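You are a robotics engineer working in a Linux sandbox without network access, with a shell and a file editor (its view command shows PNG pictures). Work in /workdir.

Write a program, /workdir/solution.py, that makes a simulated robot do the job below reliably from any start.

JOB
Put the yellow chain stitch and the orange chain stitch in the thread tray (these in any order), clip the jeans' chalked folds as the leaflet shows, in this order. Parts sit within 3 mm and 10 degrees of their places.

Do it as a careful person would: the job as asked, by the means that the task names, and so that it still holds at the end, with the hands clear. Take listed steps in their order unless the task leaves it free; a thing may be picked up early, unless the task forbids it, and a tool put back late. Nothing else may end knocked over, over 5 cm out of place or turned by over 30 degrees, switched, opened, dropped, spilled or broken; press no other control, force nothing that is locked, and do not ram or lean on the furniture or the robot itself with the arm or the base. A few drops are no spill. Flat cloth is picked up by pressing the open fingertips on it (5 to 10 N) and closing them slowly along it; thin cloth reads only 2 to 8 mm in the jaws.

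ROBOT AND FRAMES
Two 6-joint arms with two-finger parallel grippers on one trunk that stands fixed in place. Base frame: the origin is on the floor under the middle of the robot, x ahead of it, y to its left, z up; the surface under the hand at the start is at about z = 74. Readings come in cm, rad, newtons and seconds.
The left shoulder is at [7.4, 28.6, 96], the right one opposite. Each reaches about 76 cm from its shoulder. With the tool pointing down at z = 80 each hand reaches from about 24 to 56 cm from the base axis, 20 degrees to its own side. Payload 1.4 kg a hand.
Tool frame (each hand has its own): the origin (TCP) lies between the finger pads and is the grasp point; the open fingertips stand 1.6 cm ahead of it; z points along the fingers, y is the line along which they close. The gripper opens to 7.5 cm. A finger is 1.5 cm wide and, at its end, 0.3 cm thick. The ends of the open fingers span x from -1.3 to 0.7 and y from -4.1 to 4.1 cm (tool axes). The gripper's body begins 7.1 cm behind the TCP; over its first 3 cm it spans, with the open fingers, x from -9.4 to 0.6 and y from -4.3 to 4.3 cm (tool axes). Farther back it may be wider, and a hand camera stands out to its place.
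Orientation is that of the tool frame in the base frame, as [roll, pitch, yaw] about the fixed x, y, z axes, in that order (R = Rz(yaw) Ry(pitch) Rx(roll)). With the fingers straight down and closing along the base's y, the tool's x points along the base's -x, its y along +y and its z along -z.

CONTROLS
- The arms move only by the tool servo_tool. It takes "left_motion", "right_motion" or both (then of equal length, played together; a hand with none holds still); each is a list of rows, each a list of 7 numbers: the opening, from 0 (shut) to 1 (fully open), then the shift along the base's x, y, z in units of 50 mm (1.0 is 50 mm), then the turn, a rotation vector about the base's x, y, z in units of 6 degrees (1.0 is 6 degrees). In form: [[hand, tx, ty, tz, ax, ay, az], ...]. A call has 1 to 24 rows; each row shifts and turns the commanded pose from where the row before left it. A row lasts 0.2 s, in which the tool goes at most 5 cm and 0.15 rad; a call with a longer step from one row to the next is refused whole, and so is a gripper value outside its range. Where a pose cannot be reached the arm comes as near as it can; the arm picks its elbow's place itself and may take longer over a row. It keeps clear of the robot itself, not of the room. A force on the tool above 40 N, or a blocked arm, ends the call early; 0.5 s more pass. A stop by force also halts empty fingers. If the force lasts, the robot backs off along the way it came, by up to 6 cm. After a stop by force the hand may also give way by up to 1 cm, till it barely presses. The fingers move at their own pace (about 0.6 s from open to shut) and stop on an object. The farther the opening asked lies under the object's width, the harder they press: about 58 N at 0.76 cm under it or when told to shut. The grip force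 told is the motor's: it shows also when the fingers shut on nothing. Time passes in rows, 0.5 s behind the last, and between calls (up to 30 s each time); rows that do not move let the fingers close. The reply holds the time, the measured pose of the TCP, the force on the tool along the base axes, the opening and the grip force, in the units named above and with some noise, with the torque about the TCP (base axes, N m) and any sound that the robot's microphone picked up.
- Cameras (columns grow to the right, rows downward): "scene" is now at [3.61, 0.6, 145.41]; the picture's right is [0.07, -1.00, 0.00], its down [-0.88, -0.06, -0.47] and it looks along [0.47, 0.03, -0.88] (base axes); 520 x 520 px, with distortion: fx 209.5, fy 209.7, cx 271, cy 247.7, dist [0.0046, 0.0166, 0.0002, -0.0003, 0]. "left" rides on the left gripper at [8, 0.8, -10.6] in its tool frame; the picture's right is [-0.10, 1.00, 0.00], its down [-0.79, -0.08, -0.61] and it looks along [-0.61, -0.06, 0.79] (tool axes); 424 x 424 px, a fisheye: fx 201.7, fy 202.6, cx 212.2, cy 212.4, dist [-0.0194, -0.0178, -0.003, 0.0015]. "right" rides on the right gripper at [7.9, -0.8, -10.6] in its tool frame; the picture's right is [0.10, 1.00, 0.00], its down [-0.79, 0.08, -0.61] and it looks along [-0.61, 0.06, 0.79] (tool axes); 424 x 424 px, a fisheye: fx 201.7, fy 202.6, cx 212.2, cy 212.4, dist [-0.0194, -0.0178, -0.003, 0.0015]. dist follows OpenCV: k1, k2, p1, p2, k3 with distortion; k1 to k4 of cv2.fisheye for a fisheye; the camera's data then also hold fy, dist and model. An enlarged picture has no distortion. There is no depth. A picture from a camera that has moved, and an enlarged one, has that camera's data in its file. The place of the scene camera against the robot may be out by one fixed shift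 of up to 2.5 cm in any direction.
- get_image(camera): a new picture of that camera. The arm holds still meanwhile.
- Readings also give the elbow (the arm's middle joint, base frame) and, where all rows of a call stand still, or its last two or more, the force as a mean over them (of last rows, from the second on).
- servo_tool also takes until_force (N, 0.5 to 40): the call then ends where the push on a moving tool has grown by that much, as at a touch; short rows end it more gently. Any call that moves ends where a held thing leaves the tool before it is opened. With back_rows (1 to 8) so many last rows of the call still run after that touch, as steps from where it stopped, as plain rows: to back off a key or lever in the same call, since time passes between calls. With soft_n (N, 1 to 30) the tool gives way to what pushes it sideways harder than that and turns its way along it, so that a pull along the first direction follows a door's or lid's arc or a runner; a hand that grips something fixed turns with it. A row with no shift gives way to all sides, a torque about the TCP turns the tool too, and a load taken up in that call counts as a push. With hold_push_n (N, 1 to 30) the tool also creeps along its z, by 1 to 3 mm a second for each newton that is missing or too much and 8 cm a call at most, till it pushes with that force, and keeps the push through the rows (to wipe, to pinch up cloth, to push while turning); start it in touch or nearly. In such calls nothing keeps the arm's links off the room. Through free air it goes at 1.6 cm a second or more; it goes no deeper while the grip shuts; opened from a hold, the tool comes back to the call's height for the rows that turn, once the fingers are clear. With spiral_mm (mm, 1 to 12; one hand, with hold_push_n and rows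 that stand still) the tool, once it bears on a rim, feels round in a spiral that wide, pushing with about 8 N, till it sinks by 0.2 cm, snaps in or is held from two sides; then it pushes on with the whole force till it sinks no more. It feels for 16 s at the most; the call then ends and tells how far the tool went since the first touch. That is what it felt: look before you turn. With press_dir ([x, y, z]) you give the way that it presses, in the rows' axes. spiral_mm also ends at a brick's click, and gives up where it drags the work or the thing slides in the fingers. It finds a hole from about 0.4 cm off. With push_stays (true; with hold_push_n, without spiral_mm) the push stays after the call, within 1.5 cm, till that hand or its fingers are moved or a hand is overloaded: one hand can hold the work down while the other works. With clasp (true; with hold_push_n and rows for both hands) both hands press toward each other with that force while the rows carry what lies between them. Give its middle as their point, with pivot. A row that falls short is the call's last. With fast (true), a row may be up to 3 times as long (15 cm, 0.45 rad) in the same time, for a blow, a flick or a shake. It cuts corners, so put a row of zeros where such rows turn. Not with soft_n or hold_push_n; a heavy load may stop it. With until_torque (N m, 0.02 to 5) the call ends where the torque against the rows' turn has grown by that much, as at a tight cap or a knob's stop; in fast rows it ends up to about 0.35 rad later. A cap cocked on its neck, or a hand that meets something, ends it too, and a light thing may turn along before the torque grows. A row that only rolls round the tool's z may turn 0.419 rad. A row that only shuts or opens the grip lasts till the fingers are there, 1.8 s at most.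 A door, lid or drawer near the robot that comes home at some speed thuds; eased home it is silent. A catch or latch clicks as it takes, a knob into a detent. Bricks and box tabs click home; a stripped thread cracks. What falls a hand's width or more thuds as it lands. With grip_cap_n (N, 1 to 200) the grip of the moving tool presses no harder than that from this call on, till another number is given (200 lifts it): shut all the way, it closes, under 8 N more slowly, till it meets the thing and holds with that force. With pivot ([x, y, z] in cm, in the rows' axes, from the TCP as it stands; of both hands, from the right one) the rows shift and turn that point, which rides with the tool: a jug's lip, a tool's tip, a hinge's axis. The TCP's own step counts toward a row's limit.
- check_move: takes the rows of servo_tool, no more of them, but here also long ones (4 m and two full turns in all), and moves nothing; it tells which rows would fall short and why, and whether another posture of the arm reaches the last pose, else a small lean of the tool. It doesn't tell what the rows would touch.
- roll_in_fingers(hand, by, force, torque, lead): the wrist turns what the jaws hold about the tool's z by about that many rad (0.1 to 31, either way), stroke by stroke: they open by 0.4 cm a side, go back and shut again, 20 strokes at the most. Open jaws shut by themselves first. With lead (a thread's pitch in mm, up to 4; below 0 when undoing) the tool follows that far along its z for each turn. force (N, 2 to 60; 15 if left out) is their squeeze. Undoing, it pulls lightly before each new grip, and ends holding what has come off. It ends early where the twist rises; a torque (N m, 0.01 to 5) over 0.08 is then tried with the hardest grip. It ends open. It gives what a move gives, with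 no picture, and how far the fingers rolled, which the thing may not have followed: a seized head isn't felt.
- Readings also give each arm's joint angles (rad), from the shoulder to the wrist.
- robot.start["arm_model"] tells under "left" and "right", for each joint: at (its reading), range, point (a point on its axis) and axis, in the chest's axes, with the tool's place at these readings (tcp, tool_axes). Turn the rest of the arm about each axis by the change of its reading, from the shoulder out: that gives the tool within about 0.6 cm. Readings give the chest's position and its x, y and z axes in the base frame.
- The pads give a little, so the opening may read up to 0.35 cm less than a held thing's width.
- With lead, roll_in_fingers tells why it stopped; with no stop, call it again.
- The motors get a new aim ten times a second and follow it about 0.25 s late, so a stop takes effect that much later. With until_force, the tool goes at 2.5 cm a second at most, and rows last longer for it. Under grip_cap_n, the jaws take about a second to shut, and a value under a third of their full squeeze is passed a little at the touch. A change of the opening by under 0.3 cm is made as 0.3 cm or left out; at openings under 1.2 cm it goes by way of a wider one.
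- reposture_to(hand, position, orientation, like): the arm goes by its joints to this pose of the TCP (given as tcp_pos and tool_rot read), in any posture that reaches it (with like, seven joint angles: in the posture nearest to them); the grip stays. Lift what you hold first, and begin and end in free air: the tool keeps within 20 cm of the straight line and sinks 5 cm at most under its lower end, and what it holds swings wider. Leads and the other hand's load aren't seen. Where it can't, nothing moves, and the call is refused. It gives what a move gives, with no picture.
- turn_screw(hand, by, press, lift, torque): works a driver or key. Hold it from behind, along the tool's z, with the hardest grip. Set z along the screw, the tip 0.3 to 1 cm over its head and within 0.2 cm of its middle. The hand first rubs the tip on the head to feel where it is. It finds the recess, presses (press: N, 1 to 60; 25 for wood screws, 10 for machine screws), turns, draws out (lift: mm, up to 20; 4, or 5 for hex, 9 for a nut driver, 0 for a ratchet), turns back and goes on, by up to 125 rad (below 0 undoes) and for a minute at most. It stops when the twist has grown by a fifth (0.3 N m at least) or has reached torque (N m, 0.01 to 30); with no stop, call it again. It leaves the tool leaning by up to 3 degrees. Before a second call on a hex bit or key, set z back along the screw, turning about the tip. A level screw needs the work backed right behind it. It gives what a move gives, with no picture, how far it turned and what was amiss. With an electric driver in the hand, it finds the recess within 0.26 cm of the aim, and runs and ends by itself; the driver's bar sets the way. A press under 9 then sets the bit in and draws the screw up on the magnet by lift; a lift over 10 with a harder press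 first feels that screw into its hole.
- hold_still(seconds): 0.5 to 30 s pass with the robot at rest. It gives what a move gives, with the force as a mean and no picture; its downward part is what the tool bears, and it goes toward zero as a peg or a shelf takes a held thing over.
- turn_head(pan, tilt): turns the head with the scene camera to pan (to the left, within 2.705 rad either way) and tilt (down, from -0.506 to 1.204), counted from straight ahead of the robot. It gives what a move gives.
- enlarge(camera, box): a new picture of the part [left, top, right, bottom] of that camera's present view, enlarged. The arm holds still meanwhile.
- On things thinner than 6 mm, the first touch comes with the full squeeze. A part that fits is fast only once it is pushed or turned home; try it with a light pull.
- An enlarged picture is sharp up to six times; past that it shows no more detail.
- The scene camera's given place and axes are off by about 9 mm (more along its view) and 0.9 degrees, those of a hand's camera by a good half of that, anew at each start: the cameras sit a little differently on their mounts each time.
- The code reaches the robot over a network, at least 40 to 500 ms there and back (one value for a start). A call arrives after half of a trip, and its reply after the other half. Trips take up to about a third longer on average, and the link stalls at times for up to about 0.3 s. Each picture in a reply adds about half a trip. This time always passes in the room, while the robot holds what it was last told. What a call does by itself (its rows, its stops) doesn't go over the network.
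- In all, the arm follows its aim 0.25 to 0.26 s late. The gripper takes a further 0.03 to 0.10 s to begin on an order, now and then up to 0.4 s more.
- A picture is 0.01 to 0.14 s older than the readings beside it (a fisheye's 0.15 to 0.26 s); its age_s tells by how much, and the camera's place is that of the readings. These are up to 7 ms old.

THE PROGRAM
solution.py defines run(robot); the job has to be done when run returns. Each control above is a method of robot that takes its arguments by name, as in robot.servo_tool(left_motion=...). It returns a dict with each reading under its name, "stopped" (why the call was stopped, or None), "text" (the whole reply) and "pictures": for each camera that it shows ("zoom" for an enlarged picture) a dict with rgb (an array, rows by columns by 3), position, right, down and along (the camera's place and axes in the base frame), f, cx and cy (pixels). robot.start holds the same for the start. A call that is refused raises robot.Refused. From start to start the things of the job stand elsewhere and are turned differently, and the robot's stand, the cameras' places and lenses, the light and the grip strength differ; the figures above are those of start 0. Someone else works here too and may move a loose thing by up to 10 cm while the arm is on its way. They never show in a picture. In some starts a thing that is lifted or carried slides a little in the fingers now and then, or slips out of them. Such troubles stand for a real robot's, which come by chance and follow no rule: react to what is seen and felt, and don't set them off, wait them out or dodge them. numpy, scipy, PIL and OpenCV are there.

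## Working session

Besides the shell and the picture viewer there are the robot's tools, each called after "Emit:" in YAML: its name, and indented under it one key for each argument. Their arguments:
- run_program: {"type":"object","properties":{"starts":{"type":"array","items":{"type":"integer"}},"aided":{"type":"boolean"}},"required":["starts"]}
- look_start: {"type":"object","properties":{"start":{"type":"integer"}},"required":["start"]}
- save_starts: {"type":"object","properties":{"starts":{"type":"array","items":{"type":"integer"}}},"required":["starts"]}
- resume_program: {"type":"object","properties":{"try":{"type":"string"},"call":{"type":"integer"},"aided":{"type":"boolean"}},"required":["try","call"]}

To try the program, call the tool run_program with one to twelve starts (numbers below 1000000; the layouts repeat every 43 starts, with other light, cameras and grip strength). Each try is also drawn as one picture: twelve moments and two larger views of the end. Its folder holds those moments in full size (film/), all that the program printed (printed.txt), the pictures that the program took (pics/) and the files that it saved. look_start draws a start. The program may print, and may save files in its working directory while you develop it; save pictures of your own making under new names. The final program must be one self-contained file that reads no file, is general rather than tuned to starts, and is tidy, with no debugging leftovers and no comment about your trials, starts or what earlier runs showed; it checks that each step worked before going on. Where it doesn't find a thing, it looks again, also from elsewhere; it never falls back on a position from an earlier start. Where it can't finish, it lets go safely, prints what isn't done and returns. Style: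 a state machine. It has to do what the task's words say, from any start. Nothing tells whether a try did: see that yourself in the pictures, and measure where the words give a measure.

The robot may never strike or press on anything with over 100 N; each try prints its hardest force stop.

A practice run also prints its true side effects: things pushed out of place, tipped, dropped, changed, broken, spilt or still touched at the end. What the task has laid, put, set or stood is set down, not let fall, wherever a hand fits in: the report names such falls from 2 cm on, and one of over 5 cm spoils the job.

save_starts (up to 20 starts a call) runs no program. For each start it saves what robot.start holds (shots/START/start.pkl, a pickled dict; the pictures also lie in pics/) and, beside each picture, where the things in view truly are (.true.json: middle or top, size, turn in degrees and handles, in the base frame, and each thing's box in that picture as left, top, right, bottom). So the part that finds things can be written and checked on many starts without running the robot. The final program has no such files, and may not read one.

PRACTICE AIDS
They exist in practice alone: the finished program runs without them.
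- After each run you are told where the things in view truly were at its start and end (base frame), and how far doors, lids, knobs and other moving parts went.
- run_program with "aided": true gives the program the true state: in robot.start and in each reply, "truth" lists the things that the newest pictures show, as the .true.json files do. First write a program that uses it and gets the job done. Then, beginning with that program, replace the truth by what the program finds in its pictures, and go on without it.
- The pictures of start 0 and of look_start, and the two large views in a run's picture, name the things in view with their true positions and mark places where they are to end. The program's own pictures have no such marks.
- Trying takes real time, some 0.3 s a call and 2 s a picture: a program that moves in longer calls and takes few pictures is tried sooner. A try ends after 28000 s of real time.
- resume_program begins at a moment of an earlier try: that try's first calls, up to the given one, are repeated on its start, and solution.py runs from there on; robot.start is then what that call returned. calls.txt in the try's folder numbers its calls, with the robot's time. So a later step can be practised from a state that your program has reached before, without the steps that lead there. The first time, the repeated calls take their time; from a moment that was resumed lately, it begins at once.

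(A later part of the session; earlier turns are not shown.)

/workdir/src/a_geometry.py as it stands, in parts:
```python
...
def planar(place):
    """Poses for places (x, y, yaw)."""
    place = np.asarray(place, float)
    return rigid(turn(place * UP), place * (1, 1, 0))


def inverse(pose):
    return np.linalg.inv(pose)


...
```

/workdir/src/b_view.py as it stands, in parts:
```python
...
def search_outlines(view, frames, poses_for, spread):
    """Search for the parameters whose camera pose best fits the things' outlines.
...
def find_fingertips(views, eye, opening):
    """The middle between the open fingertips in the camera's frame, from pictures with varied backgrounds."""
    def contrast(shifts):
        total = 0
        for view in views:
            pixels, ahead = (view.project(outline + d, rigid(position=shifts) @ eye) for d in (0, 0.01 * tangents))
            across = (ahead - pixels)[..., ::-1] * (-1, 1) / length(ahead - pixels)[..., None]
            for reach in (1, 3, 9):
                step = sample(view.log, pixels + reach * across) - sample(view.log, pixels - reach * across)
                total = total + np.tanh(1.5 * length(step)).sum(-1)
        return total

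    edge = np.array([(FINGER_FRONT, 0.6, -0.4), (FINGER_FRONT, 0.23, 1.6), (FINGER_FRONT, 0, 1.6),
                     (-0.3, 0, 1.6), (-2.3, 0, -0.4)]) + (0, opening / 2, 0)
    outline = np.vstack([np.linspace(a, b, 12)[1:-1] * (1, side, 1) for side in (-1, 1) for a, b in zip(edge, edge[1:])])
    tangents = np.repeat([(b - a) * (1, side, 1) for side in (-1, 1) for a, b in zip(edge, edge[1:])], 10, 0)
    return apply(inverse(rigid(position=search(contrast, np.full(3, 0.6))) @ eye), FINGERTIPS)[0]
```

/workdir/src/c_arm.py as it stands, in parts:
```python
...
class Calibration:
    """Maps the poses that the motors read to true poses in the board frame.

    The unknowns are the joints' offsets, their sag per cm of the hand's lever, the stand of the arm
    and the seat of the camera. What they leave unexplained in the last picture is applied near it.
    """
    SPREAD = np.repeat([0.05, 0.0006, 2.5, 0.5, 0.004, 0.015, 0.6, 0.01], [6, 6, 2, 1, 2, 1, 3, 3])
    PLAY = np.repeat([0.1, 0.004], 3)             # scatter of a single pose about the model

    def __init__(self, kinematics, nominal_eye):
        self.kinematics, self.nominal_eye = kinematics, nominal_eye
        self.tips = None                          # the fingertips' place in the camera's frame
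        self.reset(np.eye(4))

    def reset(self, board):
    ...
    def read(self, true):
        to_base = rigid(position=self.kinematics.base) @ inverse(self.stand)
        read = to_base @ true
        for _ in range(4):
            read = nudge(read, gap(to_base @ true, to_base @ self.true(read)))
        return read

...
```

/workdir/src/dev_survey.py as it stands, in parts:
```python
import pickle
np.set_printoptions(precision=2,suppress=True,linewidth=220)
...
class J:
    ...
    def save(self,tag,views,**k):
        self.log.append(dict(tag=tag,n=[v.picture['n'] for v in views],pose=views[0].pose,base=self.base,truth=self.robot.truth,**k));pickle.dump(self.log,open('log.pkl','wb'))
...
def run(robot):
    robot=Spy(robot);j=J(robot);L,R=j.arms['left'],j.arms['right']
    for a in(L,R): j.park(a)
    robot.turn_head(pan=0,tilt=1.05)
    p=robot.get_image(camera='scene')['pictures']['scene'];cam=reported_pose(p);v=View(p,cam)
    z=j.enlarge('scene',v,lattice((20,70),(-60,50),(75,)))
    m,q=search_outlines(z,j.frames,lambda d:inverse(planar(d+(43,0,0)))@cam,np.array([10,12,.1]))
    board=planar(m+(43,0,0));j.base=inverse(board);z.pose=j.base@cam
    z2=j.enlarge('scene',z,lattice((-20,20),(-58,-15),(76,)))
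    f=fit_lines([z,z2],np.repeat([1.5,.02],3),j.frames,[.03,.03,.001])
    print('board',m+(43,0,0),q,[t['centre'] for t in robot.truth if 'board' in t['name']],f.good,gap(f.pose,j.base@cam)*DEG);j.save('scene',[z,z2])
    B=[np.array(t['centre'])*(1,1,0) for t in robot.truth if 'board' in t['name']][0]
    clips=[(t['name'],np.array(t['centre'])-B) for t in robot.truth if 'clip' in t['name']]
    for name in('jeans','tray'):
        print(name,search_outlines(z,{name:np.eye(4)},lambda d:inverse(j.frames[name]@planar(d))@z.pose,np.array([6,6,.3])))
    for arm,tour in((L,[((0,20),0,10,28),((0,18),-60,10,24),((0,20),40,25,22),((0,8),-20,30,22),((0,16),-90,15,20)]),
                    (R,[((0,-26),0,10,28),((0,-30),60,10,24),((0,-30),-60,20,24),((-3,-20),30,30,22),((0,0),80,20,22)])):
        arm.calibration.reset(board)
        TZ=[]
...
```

Emit:
run_program:
  starts: [1,2,5,8,10,43]
  aided: true

```text
start 1: the program crashed; ended at 10 s after 6 calls; force stops 0; side effects: none; picture: runs/012_start1/film.png
truly, at the start (base frame, cm): tray top [50.5, 21.0, 75.3], turned 0.0 degrees; red fold clip middle [40.5, -34.0, 77.2], turned 0.0 degrees; red fold clip middle [45.5, -34.0, 77.2], turned 0.0 degrees; red fold clip middle [50.5, -34.0, 77.2], turned 0.0 degrees; red fold clip middle [55.5, -34.0, 77.2], turned 0.0 degrees; red fold clip middle [60.5, -34.0, 77.2], turned 0.0 degrees; green dart clip middle [46.8, -48.7, 75.8], turned -22.0 degrees; green dart clip middle [52.9, -38.4, 76.7], turned 166.0 degrees; green dart clip middle [41.1, -50.4, 75.8], turned -2.0 degrees; green dart clip middle [59.8, -47.9, 74.6], turned -53.0 degrees; jeans on the padded form middle [50.5, -10.5, 77.2], turned -90.0 degrees; unpicking board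 middle [50.5, -9.0, 75.0], turned -90.0 degrees; thread tray middle [50.5, 21.0, 76.0], turned 0.0 degrees
truly, at the end (base frame, cm): yellow chain stitch middle [49.1, -3.9, 77.5]; tray top [50.5, 21.0, 75.3], turned 0.0 degrees; red fold clip middle [40.5, -34.0, 77.2], turned 0.0 degrees; red fold clip middle [45.5, -34.0, 77.2], turned 0.0 degrees; red fold clip middle [50.5, -34.0, 77.2], turned 0.0 degrees; red fold clip middle [55.5, -34.0, 77.2], turned 0.0 degrees; red fold clip middle [60.5, -34.0, 77.2], turned 0.0 degrees; green dart clip middle [46.8, -48.7, 75.8], turned -22.0 degrees; green dart clip middle [52.9, -38.4, 76.7], turned 166.0 degrees; green dart clip middle [41.1, -50.4, 75.8], turned -2.0 degrees; green dart clip middle [59.8, -47.9, 74.6], turned -53.0 degrees; thread tray middle [50.5, 21.0, 76.0], turned 0.0 degrees
board [54.83 -9.95 -0.02] 0.5033002410948161 [] True [ 2.25  1.18 -1.22 -0.13  0.86 -1.32]
Traceback (most recent call last):
  File "solution.py", line 718, in run
    B=[np.array(t['centre'])*(1,1,0) for t in robot.truth if 'board' in t['name']][0]
      ~~~~~~~~~~~~~~~~~~~~~~~~~~~~~~~~~~~~~~~~~~~~~~~~~~~~~~~~~~~~~~~~~~~~~~~~~~~~^^^
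IndexError: list index out of range

start 2: the program crashed; ended at 11 s after 6 calls; force stops 0; side effects: none; picture: runs/012_start2/film.png
truly, at the start (base frame, cm): tray top [45.5, 26.0, 75.3], turned 0.0 degrees; red fold clip middle [35.5, -29.0, 77.2], turned 0.0 degrees; red fold clip middle [40.5, -29.0, 77.2], turned 0.0 degrees; red fold clip middle [45.5, -29.0, 77.2], turned 0.0 degrees; red fold clip middle [50.5, -29.0, 77.2], turned 0.0 degrees; red fold clip middle [55.5, -29.0, 77.2], turned 0.0 degrees; green dart clip middle [34.4, -42.1, 75.8], turned -72.0 degrees; green dart clip middle [44.2, -50.4, 75.8], turned -91.0 degrees; green dart clip middle [40.1, -48.8, 75.8], turned 152.0 degrees; green dart clip middle [47.9, -42.9, 74.6], turned 176.0 degrees; jeans on the padded form middle [45.5, -5.5, 77.2], turned -90.0 degrees; unpicking board middle [45.5, -4.0, 75.0], turned -90.0 degrees; thread tray middle [45.5, 26.0, 76.0], turned 0.0 degrees
truly, at the end (base frame, cm): yellow chain stitch middle [44.1, 1.1, 77.5]; tray top [45.5, 26.0, 75.3], turned 0.0 degrees; red fold clip middle [35.5, -29.0, 77.2], turned 0.0 degrees; red fold clip middle [40.5, -29.0, 77.2], turned 0.0 degrees; red fold clip middle [45.5, -29.0, 77.2], turned 0.0 degrees; red fold clip middle [50.5, -29.0, 77.2], turned 0.0 degrees; red fold clip middle [55.5, -29.0, 77.2], turned 0.0 degrees; green dart clip middle [34.4, -42.1, 75.8], turned -72.0 degrees; green dart clip middle [44.2, -50.4, 75.8], turned -91.0 degrees; green dart clip middle [40.1, -48.8, 75.8], turned 152.0 degrees; green dart clip middle [47.9, -42.9, 74.6], turned 176.0 degrees; thread tray middle [45.5, 26.0, 76.0], turned 0.0 degrees
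board [46.3  -4.99 -0.01] 0.5139412387305068 [] True [ 1.81  0.14 -2.78 -0.18  0.24 -0.22]
Traceback (most recent call last):
  File "solution.py", line 718, in run
    B=[np.array(t['centre'])*(1,1,0) for t in robot.truth if 'board' in t['name']][0]
      ~~~~~~~~~~~~~~~~~~~~~~~~~~~~~~~~~~~~~~~~~~~~~~~~~~~~~~~~~~~~~~~~~~~~~~~~~~~~^^^
IndexError: list index out of range

start 5: the program crashed; ended at 12 s after 7 calls; force stops 0; side effects: none; picture: runs/012_start5/film.png
truly, at the start (base frame, cm): tray top [45.5, 21.0, 75.3], turned 0.0 degrees; red fold clip middle [35.5, -34.0, 77.2], turned 0.0 degrees; red fold clip middle [40.5, -34.0, 77.2], turned 0.0 degrees; red fold clip middle [45.5, -34.0, 77.2], turned 0.0 degrees; red fold clip middle [50.5, -34.0, 77.2], turned 0.0 degrees; red fold clip middle [55.5, -34.0, 77.2], turned 0.0 degrees; green dart clip middle [33.4, -43.8, 76.7], turned -9.0 degrees; green dart clip middle [57.6, -39.5, 76.7], turned -166.0 degrees; green dart clip middle [52.2, -44.5, 76.7], turned 118.0 degrees; green dart clip middle [52.2, -53.4, 75.8], turned 45.0 degrees; jeans on the padded form middle [45.5, -10.5, 77.2], turned -90.0 degrees; unpicking board middle [45.5, -9.0, 75.0], turned -90.0 degrees; thread tray middle [45.5, 21.0, 76.0], turned 0.0 degrees
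truly, at the end (base frame, cm): yellow chain stitch middle [44.1, -3.9, 77.5]; tray top [45.5, 21.0, 75.3], turned 0.0 degrees; red fold clip middle [35.5, -34.0, 77.2], turned 0.0 degrees; red fold clip middle [40.5, -34.0, 77.2], turned 0.0 degrees; red fold clip middle [45.5, -34.0, 77.2], turned 0.0 degrees; red fold clip middle [50.5, -34.0, 77.2], turned 0.0 degrees; red fold clip middle [55.5, -34.0, 77.2], turned 0.0 degrees; green dart clip middle [33.4, -43.8, 76.7], turned -9.0 degrees; green dart clip middle [57.6, -39.5, 76.7], turned -166.0 degrees; green dart clip middle [52.2, -44.5, 76.7], turned 118.0 degrees; green dart clip middle [52.2, -53.4, 75.8], turned 45.0 degrees; thread tray middle [45.5, 21.0, 76.0], turned 0.0 degrees; jeans on the padded form middle [45.5, -10.5, 77.2], turned -90.0 degrees
board [ 47.86 -10.39  -0.  ] 0.5250305413735076 [] True [ 2.37 -1.31 -2.01  0.55  0.81  0.11]
Traceback (most recent call last):
  File "solution.py", line 718, in run
    B=[np.array(t['centre'])*(1,1,0) for t in robot.truth if 'board' in t['name']][0]
      ~~~~~~~~~~~~~~~~~~~~~~~~~~~~~~~~~~~~~~~~~~~~~~~~~~~~~~~~~~~~~~~~~~~~~~~~~~~~^^^
IndexError: list index out of range

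start 8: the program crashed; ended at 10 s after 6 calls; force stops 0; side effects: none; picture: runs/012_start8/film.png
truly, at the start (base frame, cm): yellow chain stitch middle [39.1, 11.1, 77.5]; tray top [40.5, 36.0, 75.3], turned 0.0 degrees; red fold clip middle [30.5, -19.0, 77.2], turned 0.0 degrees; red fold clip middle [35.5, -19.0, 77.2], turned 0.0 degrees; red fold clip middle [40.5, -19.0, 77.2], turned 0.0 degrees; red fold clip middle [45.5, -19.0, 77.2], turned 0.0 degrees; red fold clip middle [50.5, -19.0, 77.2], turned 0.0 degrees; green dart clip middle [46.8, -40.8, 75.8], turned -92.0 degrees; green dart clip middle [44.0, -32.1, 75.8], turned 94.0 degrees; green dart clip middle [53.3, -18.9, 76.7], turned 2.0 degrees; green dart clip middle [26.6, -28.2, 76.7], turned 96.0 degrees; jeans on the padded form middle [40.5, 4.5, 77.2], turned -90.0 degrees; unpicking board middle [40.5, 6.0, 75.0], turned -90.0 degrees; thread tray middle [40.5, 36.0, 76.0], turned 0.0 degrees
truly, at the end (base frame, cm): yellow chain stitch middle [39.1, 11.1, 77.5]; tray top [40.5, 36.0, 75.3], turned 0.0 degrees; red fold clip middle [30.5, -19.0, 77.2], turned 0.0 degrees; red fold clip middle [35.5, -19.0, 77.2], turned 0.0 degrees; red fold clip middle [40.5, -19.0, 77.2], turned 0.0 degrees; red fold clip middle [45.5, -19.0, 77.2], turned 0.0 degrees; red fold clip middle [50.5, -19.0, 77.2], turned 0.0 degrees; green dart clip middle [46.8, -40.8, 75.8], turned -92.0 degrees; green dart clip middle [44.0, -32.1, 75.8], turned 94.0 degrees; green dart clip middle [53.3, -18.9, 76.7], turned 2.0 degrees; green dart clip middle [26.6, -28.2, 76.7], turned 96.0 degrees; thread tray middle [40.5, 36.0, 76.0], turned 0.0 degrees
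board [39.25  5.48 -0.02] 0.6887634158366838 [] True [-1.36 -0.   -0.93  0.08 -0.99 -0.2 ]
Traceback (most recent call last):
  File "solution.py", line 718, in run
    B=[np.array(t['centre'])*(1,1,0) for t in robot.truth if 'board' in t['name']][0]
      ~~~~~~~~~~~~~~~~~~~~~~~~~~~~~~~~~~~~~~~~~~~~~~~~~~~~~~~~~~~~~~~~~~~~~~~~~~~~^^^
IndexError: list index out of range

start 10: the program crashed; ended at 11 s after 7 calls; force stops 0; side effects: none; picture: runs/012_start10/film.png
truly, at the start (base frame, cm): tray top [45.5, 21.0, 75.3], turned 0.0 degrees; red fold clip middle [35.5, -34.0, 77.2], turned 0.0 degrees; red fold clip middle [40.5, -34.0, 77.2], turned 0.0 degrees; red fold clip middle [45.5, -34.0, 77.2], turned 0.0 degrees; red fold clip middle [50.5, -34.0, 77.2], turned 0.0 degrees; red fold clip middle [55.5, -34.0, 77.2], turned 0.0 degrees; green dart clip middle [37.5, -48.5, 74.6], turned 121.0 degrees; green dart clip middle [45.1, -51.7, 75.8], turned -6.0 degrees; green dart clip middle [56.4, -42.9, 76.7], turned -134.0 degrees; green dart clip middle [29.8, -40.3, 76.7], turned 145.0 degrees; jeans on the padded form middle [45.5, -10.5, 77.2], turned -90.0 degrees; unpicking board middle [45.5, -9.0, 75.0], turned -90.0 degrees; thread tray middle [45.5, 21.0, 76.0], turned 0.0 degrees
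truly, at the end (base frame, cm): yellow chain stitch middle [44.1, -3.9, 77.5]; tray top [45.5, 21.0, 75.3], turned 0.0 degrees; red fold clip middle [35.5, -34.0, 77.2], turned 0.0 degrees; red fold clip middle [40.5, -34.0, 77.2], turned 0.0 degrees; red fold clip middle [45.5, -34.0, 77.2], turned 0.0 degrees; red fold clip middle [50.5, -34.0, 77.2], turned 0.0 degrees; red fold clip middle [55.5, -34.0, 77.2], turned 0.0 degrees; green dart clip middle [37.5, -48.5, 74.6], turned 121.0 degrees; green dart clip middle [45.1, -51.7, 75.8], turned -6.0 degrees; green dart clip middle [56.4, -42.9, 76.7], turned -134.0 degrees; green dart clip middle [29.8, -40.3, 76.7], turned 145.0 degrees; thread tray middle [45.5, 21.0, 76.0], turned 0.0 degrees; jeans on the padded form middle [45.5, -10.5, 77.2], turned -90.0 degrees
board [46.5  -9.61 -0.01] 0.5472870765373721 [] True [ 1.3  -0.52 -3.26  0.   -0.31 -0.09]
Traceback (most recent call last):
  File "solution.py", line 718, in run
    B=[np.array(t['centre'])*(1,1,0) for t in robot.truth if 'board' in t['name']][0]
      ~~~~~~~~~~~~~~~~~~~~~~~~~~~~~~~~~~~~~~~~~~~~~~~~~~~~~~~~~~~~~~~~~~~~~~~~~~~~^^^
IndexError: list index out of range

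start 43: the program crashed; ended at 10 s after 6 calls; force stops 0; side effects: none; picture: runs/012_start43/film.png
truly, at the start (base frame, cm): yellow chain stitch middle [39.1, 11.1, 77.5]; tray top [40.5, 36.0, 75.3], turned 0.0 degrees; red fold clip middle [30.5, -19.0, 77.2], turned 0.0 degrees; red fold clip middle [35.5, -19.0, 77.2], turned 0.0 degrees; red fold clip middle [40.5, -19.0, 77.2], turned 0.0 degrees; red fold clip middle [45.5, -19.0, 77.2], turned 0.0 degrees; red fold clip middle [50.5, -19.0, 77.2], turned 0.0 degrees; green dart clip middle [36.1, -32.9, 74.6], turned 22.0 degrees; green dart clip middle [27.4, -29.3, 76.7], turned 57.0 degrees; green dart clip middle [37.9, -23.7, 76.7], turned -175.0 degrees; green dart clip middle [39.3, -34.8, 75.8], turned -157.0 degrees; jeans on the padded form middle [40.5, 4.5, 77.2], turned -90.0 degrees; unpicking board middle [40.5, 6.0, 75.0], turned -90.0 degrees; thread tray middle [40.5, 36.0, 76.0], turned 0.0 degrees
truly, at the end (base frame, cm): yellow chain stitch middle [39.1, 11.1, 77.5]; tray top [40.5, 36.0, 75.3], turned 0.0 degrees; red fold clip middle [30.5, -19.0, 77.2], turned 0.0 degrees; red fold clip middle [35.5, -19.0, 77.2], turned 0.0 degrees; red fold clip middle [40.5, -19.0, 77.2], turned 0.0 degrees; red fold clip middle [45.5, -19.0, 77.2], turned 0.0 degrees; red fold clip middle [50.5, -19.0, 77.2], turned 0.0 degrees; green dart clip middle [36.1, -32.9, 74.6], turned 22.0 degrees; green dart clip middle [27.4, -29.3, 76.7], turned 57.0 degrees; green dart clip middle [37.9, -23.7, 76.7], turned -175.0 degrees; green dart clip middle [39.3, -34.8, 75.8], turned -157.0 degrees; thread tray middle [40.5, 36.0, 76.0], turned 0.0 degrees
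board [39.92  6.49 -0.  ] 0.6299327233149062 [] True [ 0.3   0.34 -2.68 -0.01 -0.7   0.03]
Traceback (most recent call last):
  File "solution.py", line 718, in run
    B=[np.array(t['centre'])*(1,1,0) for t in robot.truth if 'board' in t['name']][0]
      ~~~~~~~~~~~~~~~~~~~~~~~~~~~~~~~~~~~~~~~~~~~~~~~~~~~~~~~~~~~~~~~~~~~~~~~~~~~~^^^
IndexError: list index out of range
```

```bash
cd /workdir; python3 - <<'EOF'
s=open('src/dev_survey.py').read()
s=s.replace("    m,q=search_outlines(z,j.frames,lambda d:inverse(planar(d+(43,0,0)))@cam","    TR=robot.truth\n    m,q=search_outlines(z,j.frames,lambda d:inverse(planar(d+(43,0,0)))@cam")
s=s.replace("for t in robot.truth if","for t in TR if")
s=s.replace("j.save('scene',[z,z2])","j.save('scene',[z,z2],all=TR)")
open('src/dev_survey.py','w').write(s)
EOF
cat src/a_geometry.py src/b_view.py src/c_arm.py src/d_terrain.py src/dev_survey.py > solution.py; python3 -c "import solution"; rm -rf runs/012*
```

```text
(no output)
```

Emit:
run_program:
  starts: [1,2,5,8,10,43]
  aided: true

```text
start 1: the program crashed; ended at 10 s after 6 calls; force stops 0; side effects: none; picture: runs/013_start1/film.png
truly, at the start (base frame, cm): tray top [50.5, 21.0, 75.3], turned 0.0 degrees; red fold clip middle [40.5, -34.0, 77.2], turned 0.0 degrees; red fold clip middle [45.5, -34.0, 77.2], turned 0.0 degrees; red fold clip middle [50.5, -34.0, 77.2], turned 0.0 degrees; red fold clip middle [55.5, -34.0, 77.2], turned 0.0 degrees; red fold clip middle [60.5, -34.0, 77.2], turned 0.0 degrees; green dart clip middle [46.8, -48.7, 75.8], turned -22.0 degrees; green dart clip middle [52.9, -38.4, 76.7], turned 166.0 degrees; green dart clip middle [41.1, -50.4, 75.8], turned -2.0 degrees; green dart clip middle [59.8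, -47.9, 74.6], turned -53.0 degrees; jeans on the padded form middle [50.5, -10.5, 77.2], turned -90.0 degrees; unpicking board middle [50.5, -9.0, 75.0], turned -90.0 degrees; thread tray middle [50.5, 21.0, 76.0], turned 0.0 degrees
truly, at the end (base frame, cm): yellow chain stitch middle [49.1, -3.9, 77.5]; tray top [50.5, 21.0, 75.3], turned 0.0 degrees; red fold clip middle [40.5, -34.0, 77.2], turned 0.0 degrees; red fold clip middle [45.5, -34.0, 77.2], turned 0.0 degrees; red fold clip middle [50.5, -34.0, 77.2], turned 0.0 degrees; red fold clip middle [55.5, -34.0, 77.2], turned 0.0 degrees; red fold clip middle [60.5, -34.0, 77.2], turned 0.0 degrees; green dart clip middle [46.8, -48.7, 75.8], turned -22.0 degrees; green dart clip middle [52.9, -38.4, 76.7], turned 166.0 degrees; green dart clip middle [41.1, -50.4, 75.8], turned -2.0 degrees; green dart clip middle [59.8, -47.9, 74.6], turned -53.0 degrees; thread tray middle [50.5, 21.0, 76.0], turned 0.0 degrees
board [54.67 -9.86 -0.04] 0.5081727026034052 [] True [ 2.08  2.09 -1.24 -0.09  0.78 -2.29]
Traceback (most recent call last):
  File "solution.py", line 719, in run
    B=[np.array(t['centre'])*(1,1,0) for t in TR if 'board' in t['name']][0]
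      ~~~~~~~~~~~~~~~~~~~~~~~~~~~~~~~~~~~~~~~~~~~~~~~~~~~~~~~~~~~~~~~~~~~^^^
IndexError: list index out of range

start 2: the program crashed; ended at 11 s after 6 calls; force stops 0; side effects: none; picture: runs/013_start2/film.png
truly, at the start (base frame, cm): tray top [45.5, 26.0, 75.3], turned 0.0 degrees; red fold clip middle [35.5, -29.0, 77.2], turned 0.0 degrees; red fold clip middle [40.5, -29.0, 77.2], turned 0.0 degrees; red fold clip middle [45.5, -29.0, 77.2], turned 0.0 degrees; red fold clip middle [50.5, -29.0, 77.2], turned 0.0 degrees; red fold clip middle [55.5, -29.0, 77.2], turned 0.0 degrees; green dart clip middle [34.4, -42.1, 75.8], turned -72.0 degrees; green dart clip middle [44.2, -50.4, 75.8], turned -91.0 degrees; green dart clip middle [40.1, -48.8, 75.8], turned 152.0 degrees; green dart clip middle [47.9, -42.9, 74.6], turned 176.0 degrees; jeans on the padded form middle [45.5, -5.5, 77.2], turned -90.0 degrees; unpicking board middle [45.5, -4.0, 75.0], turned -90.0 degrees; thread tray middle [45.5, 26.0, 76.0], turned 0.0 degrees
truly, at the end (base frame, cm): yellow chain stitch middle [44.1, 1.1, 77.5]; tray top [45.5, 26.0, 75.3], turned 0.0 degrees; red fold clip middle [35.5, -29.0, 77.2], turned 0.0 degrees; red fold clip middle [40.5, -29.0, 77.2], turned 0.0 degrees; red fold clip middle [45.5, -29.0, 77.2], turned 0.0 degrees; red fold clip middle [50.5, -29.0, 77.2], turned 0.0 degrees; red fold clip middle [55.5, -29.0, 77.2], turned 0.0 degrees; green dart clip middle [34.4, -42.1, 75.8], turned -72.0 degrees; green dart clip middle [44.2, -50.4, 75.8], turned -91.0 degrees; green dart clip middle [40.1, -48.8, 75.8], turned 152.0 degrees; green dart clip middle [47.9, -42.9, 74.6], turned 176.0 degrees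; thread tray middle [45.5, 26.0, 76.0], turned 0.0 degrees
board [46.33 -5.01 -0.01] 0.5119000113266021 [] True [ 1.79  0.07 -2.8  -0.17  0.2  -0.16]
Traceback (most recent call last):
  File "solution.py", line 719, in run
    B=[np.array(t['centre'])*(1,1,0) for t in TR if 'board' in t['name']][0]
      ~~~~~~~~~~~~~~~~~~~~~~~~~~~~~~~~~~~~~~~~~~~~~~~~~~~~~~~~~~~~~~~~~~~^^^
IndexError: list index out of range

start 5: the program crashed; ended at 12 s after 7 calls; force stops 0; side effects: none; picture: runs/013_start5/film.png
truly, at the start (base frame, cm): tray top [45.5, 21.0, 75.3], turned 0.0 degrees; red fold clip middle [35.5, -34.0, 77.2], turned 0.0 degrees; red fold clip middle [40.5, -34.0, 77.2], turned 0.0 degrees; red fold clip middle [45.5, -34.0, 77.2], turned 0.0 degrees; red fold clip middle [50.5, -34.0, 77.2], turned 0.0 degrees; red fold clip middle [55.5, -34.0, 77.2], turned 0.0 degrees; green dart clip middle [33.4, -43.8, 76.7], turned -9.0 degrees; green dart clip middle [57.6, -39.5, 76.7], turned -166.0 degrees; green dart clip middle [52.2, -44.5, 76.7], turned 118.0 degrees; green dart clip middle [52.2, -53.4, 75.8], turned 45.0 degrees; jeans on the padded form middle [45.5, -10.5, 77.2], turned -90.0 degrees; unpicking board middle [45.5, -9.0, 75.0], turned -90.0 degrees; thread tray middle [45.5, 21.0, 76.0], turned 0.0 degrees
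truly, at the end (base frame, cm): yellow chain stitch middle [44.1, -3.9, 77.5]; tray top [45.5, 21.0, 75.3], turned 0.0 degrees; red fold clip middle [35.5, -34.0, 77.2], turned 0.0 degrees; red fold clip middle [40.5, -34.0, 77.2], turned 0.0 degrees; red fold clip middle [45.5, -34.0, 77.2], turned 0.0 degrees; red fold clip middle [50.5, -34.0, 77.2], turned 0.0 degrees; red fold clip middle [55.5, -34.0, 77.2], turned 0.0 degrees; green dart clip middle [33.4, -43.8, 76.7], turned -9.0 degrees; green dart clip middle [57.6, -39.5, 76.7], turned -166.0 degrees; green dart clip middle [52.2, -44.5, 76.7], turned 118.0 degrees; green dart clip middle [52.2, -53.4, 75.8], turned 45.0 degrees; thread tray middle [45.5, 21.0, 76.0], turned 0.0 degrees; jeans on the padded form middle [45.5, -10.5, 77.2], turned -90.0 degrees
board [ 47.87 -10.34  -0.  ] 0.5236847340247319 [] True [ 2.38 -1.26 -2.01  0.55  0.81  0.12]
Traceback (most recent call last):
  File "solution.py", line 719, in run
    B=[np.array(t['centre'])*(1,1,0) for t in TR if 'board' in t['name']][0]
      ~~~~~~~~~~~~~~~~~~~~~~~~~~~~~~~~~~~~~~~~~~~~~~~~~~~~~~~~~~~~~~~~~~~^^^
IndexError: list index out of range

start 8: the program crashed; ended at 10 s after 6 calls; force stops 0; side effects: none; picture: runs/013_start8/film.png
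truly, at the start (base frame, cm): yellow chain stitch middle [39.1, 11.1, 77.5]; tray top [40.5, 36.0, 75.3], turned 0.0 degrees; red fold clip middle [30.5, -19.0, 77.2], turned 0.0 degrees; red fold clip middle [35.5, -19.0, 77.2], turned 0.0 degrees; red fold clip middle [40.5, -19.0, 77.2], turned 0.0 degrees; red fold clip middle [45.5, -19.0, 77.2], turned 0.0 degrees; red fold clip middle [50.5, -19.0, 77.2], turned 0.0 degrees; green dart clip middle [46.8, -40.8, 75.8], turned -92.0 degrees; green dart clip middle [44.0, -32.1, 75.8], turned 94.0 degrees; green dart clip middle [53.3, -18.9, 76.7], turned 2.0 degrees; green dart clip middle [26.6, -28.2, 76.7], turned 96.0 degrees; jeans on the padded form middle [40.5, 4.5, 77.2], turned -90.0 degrees; unpicking board middle [40.5, 6.0, 75.0], turned -90.0 degrees; thread tray middle [40.5, 36.0, 76.0], turned 0.0 degrees
truly, at the end (base frame, cm): yellow chain stitch middle [39.1, 11.1, 77.5]; tray top [40.5, 36.0, 75.3], turned 0.0 degrees; red fold clip middle [30.5, -19.0, 77.2], turned 0.0 degrees; red fold clip middle [35.5, -19.0, 77.2], turned 0.0 degrees; red fold clip middle [40.5, -19.0, 77.2], turned 0.0 degrees; red fold clip middle [45.5, -19.0, 77.2], turned 0.0 degrees; red fold clip middle [50.5, -19.0, 77.2], turned 0.0 degrees; green dart clip middle [46.8, -40.8, 75.8], turned -92.0 degrees; green dart clip middle [44.0, -32.1, 75.8], turned 94.0 degrees; green dart clip middle [53.3, -18.9, 76.7], turned 2.0 degrees; green dart clip middle [26.6, -28.2, 76.7], turned 96.0 degrees; thread tray middle [40.5, 36.0, 76.0], turned 0.0 degrees
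board [39.24  5.48 -0.02] 0.690865618908382 [] True [-1.38 -0.   -0.94  0.08 -0.99 -0.19]
Traceback (most recent call last):
  File "solution.py", line 719, in run
    B=[np.array(t['centre'])*(1,1,0) for t in TR if 'board' in t['name']][0]
      ~~~~~~~~~~~~~~~~~~~~~~~~~~~~~~~~~~~~~~~~~~~~~~~~~~~~~~~~~~~~~~~~~~~^^^
IndexError: list index out of range

start 10: the program crashed; ended at 11 s after 7 calls; force stops 0; side effects: none; picture: runs/013_start10/film.png
truly, at the start (base frame, cm): tray top [45.5, 21.0, 75.3], turned 0.0 degrees; red fold clip middle [35.5, -34.0, 77.2], turned 0.0 degrees; red fold clip middle [40.5, -34.0, 77.2], turned 0.0 degrees; red fold clip middle [45.5, -34.0, 77.2], turned 0.0 degrees; red fold clip middle [50.5, -34.0, 77.2], turned 0.0 degrees; red fold clip middle [55.5, -34.0, 77.2], turned 0.0 degrees; green dart clip middle [37.5, -48.5, 74.6], turned 121.0 degrees; green dart clip middle [45.1, -51.7, 75.8], turned -6.0 degrees; green dart clip middle [56.4, -42.9, 76.7], turned -134.0 degrees; green dart clip middle [29.8, -40.3, 76.7], turned 145.0 degrees; jeans on the padded form middle [45.5, -10.5, 77.2], turned -90.0 degrees; unpicking board middle [45.5, -9.0, 75.0], turned -90.0 degrees; thread tray middle [45.5, 21.0, 76.0], turned 0.0 degrees
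truly, at the end (base frame, cm): yellow chain stitch middle [44.1, -3.9, 77.5]; tray top [45.5, 21.0, 75.3], turned 0.0 degrees; red fold clip middle [35.5, -34.0, 77.2], turned 0.0 degrees; red fold clip middle [40.5, -34.0, 77.2], turned 0.0 degrees; red fold clip middle [45.5, -34.0, 77.2], turned 0.0 degrees; red fold clip middle [50.5, -34.0, 77.2], turned 0.0 degrees; red fold clip middle [55.5, -34.0, 77.2], turned 0.0 degrees; green dart clip middle [37.5, -48.5, 74.6], turned 121.0 degrees; green dart clip middle [45.1, -51.7, 75.8], turned -6.0 degrees; green dart clip middle [56.4, -42.9, 76.7], turned -134.0 degrees; green dart clip middle [29.8, -40.3, 76.7], turned 145.0 degrees; thread tray middle [45.5, 21.0, 76.0], turned 0.0 degrees; jeans on the padded form middle [45.5, -10.5, 77.2], turned -90.0 degrees
board [46.48 -9.63 -0.01] 0.5504034983019614 [] True [ 1.28 -0.53 -3.27 -0.   -0.32 -0.09]
Traceback (most recent call last):
  File "solution.py", line 719, in run
    B=[np.array(t['centre'])*(1,1,0) for t in TR if 'board' in t['name']][0]
      ~~~~~~~~~~~~~~~~~~~~~~~~~~~~~~~~~~~~~~~~~~~~~~~~~~~~~~~~~~~~~~~~~~~^^^
IndexError: list index out of range

start 43: the program crashed; ended at 10 s after 6 calls; force stops 0; side effects: none; picture: runs/013_start43/film.png
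truly, at the start (base frame, cm): yellow chain stitch middle [39.1, 11.1, 77.5]; tray top [40.5, 36.0, 75.3], turned 0.0 degrees; red fold clip middle [30.5, -19.0, 77.2], turned 0.0 degrees; red fold clip middle [35.5, -19.0, 77.2], turned 0.0 degrees; red fold clip middle [40.5, -19.0, 77.2], turned 0.0 degrees; red fold clip middle [45.5, -19.0, 77.2], turned 0.0 degrees; red fold clip middle [50.5, -19.0, 77.2], turned 0.0 degrees; green dart clip middle [36.1, -32.9, 74.6], turned 22.0 degrees; green dart clip middle [27.4, -29.3, 76.7], turned 57.0 degrees; green dart clip middle [37.9, -23.7, 76.7], turned -175.0 degrees; green dart clip middle [39.3, -34.8, 75.8], turned -157.0 degrees; jeans on the padded form middle [40.5, 4.5, 77.2], turned -90.0 degrees; unpicking board middle [40.5, 6.0, 75.0], turned -90.0 degrees; thread tray middle [40.5, 36.0, 76.0], turned 0.0 degrees
truly, at the end (base frame, cm): yellow chain stitch middle [39.1, 11.1, 77.5]; tray top [40.5, 36.0, 75.3], turned 0.0 degrees; orange chain stitch middle [41.9, 11.1, 77.5]; red fold clip middle [30.5, -19.0, 77.2], turned 0.0 degrees; red fold clip middle [35.5, -19.0, 77.2], turned 0.0 degrees; red fold clip middle [40.5, -19.0, 77.2], turned 0.0 degrees; red fold clip middle [45.5, -19.0, 77.2], turned 0.0 degrees; red fold clip middle [50.5, -19.0, 77.2], turned 0.0 degrees; green dart clip middle [36.1, -32.9, 74.6], turned 22.0 degrees; green dart clip middle [27.4, -29.3, 76.7], turned 57.0 degrees; green dart clip middle [37.9, -23.7, 76.7], turned -175.0 degrees; green dart clip middle [39.3, -34.8, 75.8], turned -157.0 degrees; thread tray middle [40.5, 36.0, 76.0], turned 0.0 degrees
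board [39.9   6.48 -0.  ] 0.6259044624908626 [] True [ 0.27  0.32 -2.67  0.04 -0.69 -0.04]
Traceback (most recent call last):
  File "solution.py", line 719, in run
    B=[np.array(t['centre'])*(1,1,0) for t in TR if 'board' in t['name']][0]
      ~~~~~~~~~~~~~~~~~~~~~~~~~~~~~~~~~~~~~~~~~~~~~~~~~~~~~~~~~~~~~~~~~~~^^^
IndexError: list index out of range
```

```bash
cd /workdir; sed -i "s/    TR=robot.truth/    TR=robot.start['truth']/" src/dev_survey.py; cat src/a_geometry.py src/b_view.py src/c_arm.py src/d_terrain.py src/dev_survey.py > solution.py; rm -rf runs/013*
```

```text
(no output)
```

Emit:
run_program:
  starts: [1]
  aided: true

```text
start 1: the program ran to its end; ended at 128 s after 79 calls; force stops 0; side effects: none; picture: runs/014_start1/film.png
truly, at the start (base frame, cm): tray top [50.5, 21.0, 75.3], turned 0.0 degrees; red fold clip middle [40.5, -34.0, 77.2], turned 0.0 degrees; red fold clip middle [45.5, -34.0, 77.2], turned 0.0 degrees; red fold clip middle [50.5, -34.0, 77.2], turned 0.0 degrees; red fold clip middle [55.5, -34.0, 77.2], turned 0.0 degrees; red fold clip middle [60.5, -34.0, 77.2], turned 0.0 degrees; green dart clip middle [46.8, -48.7, 75.8], turned -22.0 degrees; green dart clip middle [52.9, -38.4, 76.7], turned 166.0 degrees; green dart clip middle [41.1, -50.4, 75.8], turned -2.0 degrees; green dart clip middle [59.8, -47.9, 74.6], turned -53.0 degrees; jeans on the padded form middle [50.5, -10.5, 77.2], turned -90.0 degrees; unpicking board middle [50.5, -9.0, 75.0], turned -90.0 degrees; thread tray middle [50.5, 21.0, 76.0], turned 0.0 degrees
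truly, at the end (base frame, cm): yellow chain stitch middle [49.1, -3.9, 77.5]; tray top [50.5, 21.0, 75.3], turned 0.0 degrees; orange chain stitch middle [51.9, -3.9, 77.5]; red fold clip middle [40.5, -34.0, 77.2], turned 0.0 degrees; red fold clip middle [45.5, -34.0, 77.2], turned 0.0 degrees; red fold clip middle [50.5, -34.0, 77.2], turned 0.0 degrees; red fold clip middle [55.5, -34.0, 77.2], turned 0.0 degrees; red fold clip middle [60.5, -34.0, 77.2], turned 0.0 degrees; green dart clip middle [46.8, -48.7, 75.8], turned -22.0 degrees; green dart clip middle [52.9, -38.4, 76.7], turned 166.0 degrees; green dart clip middle [41.1, -50.4, 75.8], turned -2.0 degrees; green dart clip middle [59.8, -47.9, 74.6], turned -53.0 degrees; thread tray middle [50.5, 21.0, 76.0], turned 0.0 degrees; jeans on the padded form middle [50.5, -10.5, 77.2], turned -90.0 degrees; unpicking board middle [50.5, -9.0, 75.0], turned -90.0 degrees
.04  0.11  0.09 -0.09] jeans [-0.   -0.02  0.01] True
25 left tour q0.00 pred [-0.09 -0.12  0.05  0.08 -0.   -0.13] rest [-0.09 -0.08  0.03  0.03  0.02 -0.1 ] jeans [-0.   -0.02  0.01] True
28 left thread q0.00 pred [-0.1   0.2  -0.   -0.02  0.11 -0.02] rest [-0.05  0.14  0.02 -0.02  0.08 -0.03] jeans [-0.   -0.02  0.01] True
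33 right tour q0.74 pred [ 4.11 -0.13 -1.17 -1.37 -1.39 -3.21] rest [ 0.01 -0.   -0.   -0.01  0.   -0.01] jeans [-0.   -0.02  0.01] True
   tips [ 0.22 -1.75 12.56] [ 0.04 -1.81 14.23] 7.51
37 right tour q0.71 pred [-0.47  1.35 -0.19 -0.11 -0.69  0.05] rest [ 0.01  0.06 -0.03 -0.04 -0.04  0.03] jeans [-0.   -0.02  0.01] True
   tips [ 0.22 -1.75 12.56] [ 0.04 -1.81 14.23] 7.51
42 right tour q0.00 pred [-0.04 -0.13  0.06  0.21 -0.12 -0.11] rest [-0.03 -0.06  0.03  0.04 -0.02 -0.09] jeans [-0.   -0.02  0.01] True
45 right tour q0.00 pred [-0.12 -0.03  0.14 -0.13  0.09 -0.05] rest [-0.03 -0.03  0.02 -0.11  0.05 -0.04] jeans [-0.   -0.02  0.01] True
48 right tour q0.00 pred [ 0.04 -0.26 -0.17 -0.35 -0.06 -0.02] rest [-0.01 -0.15 -0.13 -0.21 -0.22  0.01] jeans [-0.   -0.01  0.01] True
52 right clip q0.00 pred [-0.16  0.2   0.08  0.08 -0.13  0.13] rest [-0.07  0.13  0.05  0.07 -0.02  0.12] jeans [-0.   -0.01  0.01] True
55 right clip q0.00 pred [-0.05  0.04  0.02  0.06  0.05  0.08] rest [-0.04  0.04  0.02  0.05  0.05  0.07] jeans [-0.   -0.01  0.01] True
58 right clip q0.00 pred [ 0.05  0.22 -0.07  0.27 -0.18  0.09] rest [ 0.06  0.2  -0.05  0.21 -0.18  0.08] jeans [-0.   -0.01  0.01] True
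61 right clip q0.00 pred [-0.02  0.04 -0.04  0.15 -0.09 -0.18] rest [ 0.01  0.03 -0.02  0.13 -0.07 -0.16] jeans [-0.   -0.01  0.01] True
64 right clip q0.00 pred [-0.08 -0.13  0.02  0.04 -0.14 -0.1 ] rest [-0.05 -0.12  0.03  0.03 -0.11 -0.09] jeans [-0.   -0.01  0.01] True
67 right clip q0.00 pred [-0.04 -0.08 -0.02 -0.   -0.1  -0.16] rest [-0.   -0.08 -0.01  0.   -0.08 -0.14] jeans [-0.   -0.01  0.01] True
70 right clip q0.00 pred [ 0.07  0.16 -0.03  0.22 -0.15  0.05] rest [ 0.08  0.15 -0.02  0.18 -0.13  0.05] jeans [-0.   -0.01  0.01] True
73 right clip q0.00 pred [ 0.   -0.    0.    0.11  0.04 -0.14] rest [ 0.01 -0.    0.01  0.1   0.04 -0.13] jeans [-0.   -0.01  0.01] True
76 right clip q0.00 pred [-0.11 -0.   -0.05  0.09 -0.07 -0.13] rest [-0.09 -0.01 -0.03  0.08 -0.08 -0.11] jeans [-0.   -0.01  0.01] True
79 right clip q0.00 pred [-0.01  0.14 -0.07  0.2  -0.07  0.05] rest [-0.01  0.14 -0.03  0.16 -0.08  0.05] jeans [-0.   -0.01  0.01] True
time 127.2
```

```bash
cd /workdir; sed -i "s/^import pickle/import pickle,builtins\ndef print(*a): builtins.print(*a,file=open('log.txt','a'))/" src/dev_survey.py; sed -i "s/np.full(3, 0.6)/np.full(3, 0.8)/" src/b_view.py;  sed -i "s/0.015, 0.6, 0.01\]/0.015, 0.8, 0.01]/" src/c_arm.py; cat src/a_geometry.py src/b_view.py src/c_arm.py src/d_terrain.py src/dev_survey.py > solution.py; head -12 runs/014_start1/printed.txt
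```

```text
board [54.67 -9.86 -0.04] 0.5081727026034052 [[50.5, -9.0, 75.0]] True [ 2.08  2.09 -1.24 -0.09  0.78 -2.29]
jeans (array([-0.42,  0.01, -0.01]), np.float64(0.874388399179916))
tray (array([ 0.17, -0.75, -0.  ]), np.float64(0.5938593546549479))
10 left tour q0.62 pred [ 5.07  0.35 -0.59  3.18  1.2  -3.21] rest [ 0.01 -0.    0.    0.02  0.03 -0.01] jeans [-0.  0. -0.] True
   tips [-0.45 -0.97 13.95] [-0.05 -1.63 14.13] 7.51
14 left tour q0.00 pred [0.64 0.32 0.1  0.42 0.45 0.06] rest [ 0.02  0.05 -0.01  0.04  0.06  0.02] jeans [ 0.   -0.01  0.  ] True
   tips [-0.45 -0.98 13.97] [-0.05 -1.63 14.13] 7.51
19 left tour q0.00 pred [ 0.16  0.02  0.    0.04  0.12 -0.09] rest [ 0.05  0.02 -0.01  0.03  0.03 -0.08] jeans [-0.   -0.01  0.  ] True
22 left tour q0.00 pred [-0.05  0.22 -0.07  0.19  0.25 -0.15] rest [ 0.    0.06 -0.04  0.11  0.09 -0.09] jeans [-0.   -0.02  0.01] True
25 left tour q0.00 pred [-0.09 -0.12  0.05  0.08 -0.   -0.13] rest [-0.09 -0.08  0.03  0.03  0.02 -0.1 ] jeans [-0.   -0.02  0.01] True
28 left thread q0.00 pred [-0.1   0.2  -0.   -0.02  0.11 -0.02] rest [-0.05  0.14  0.02 -0.02  0.08 -0.03] jeans [-0.   -0.02  0.01] True
33 right tour q0.74 pred [ 4.11 -0.13 -1.17 -1.37 -1.39 -3.21] rest [ 0.01 -0.   -0.   -0.01  0.   -0.01] jeans [-0.   -0.02  0.01] True
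```

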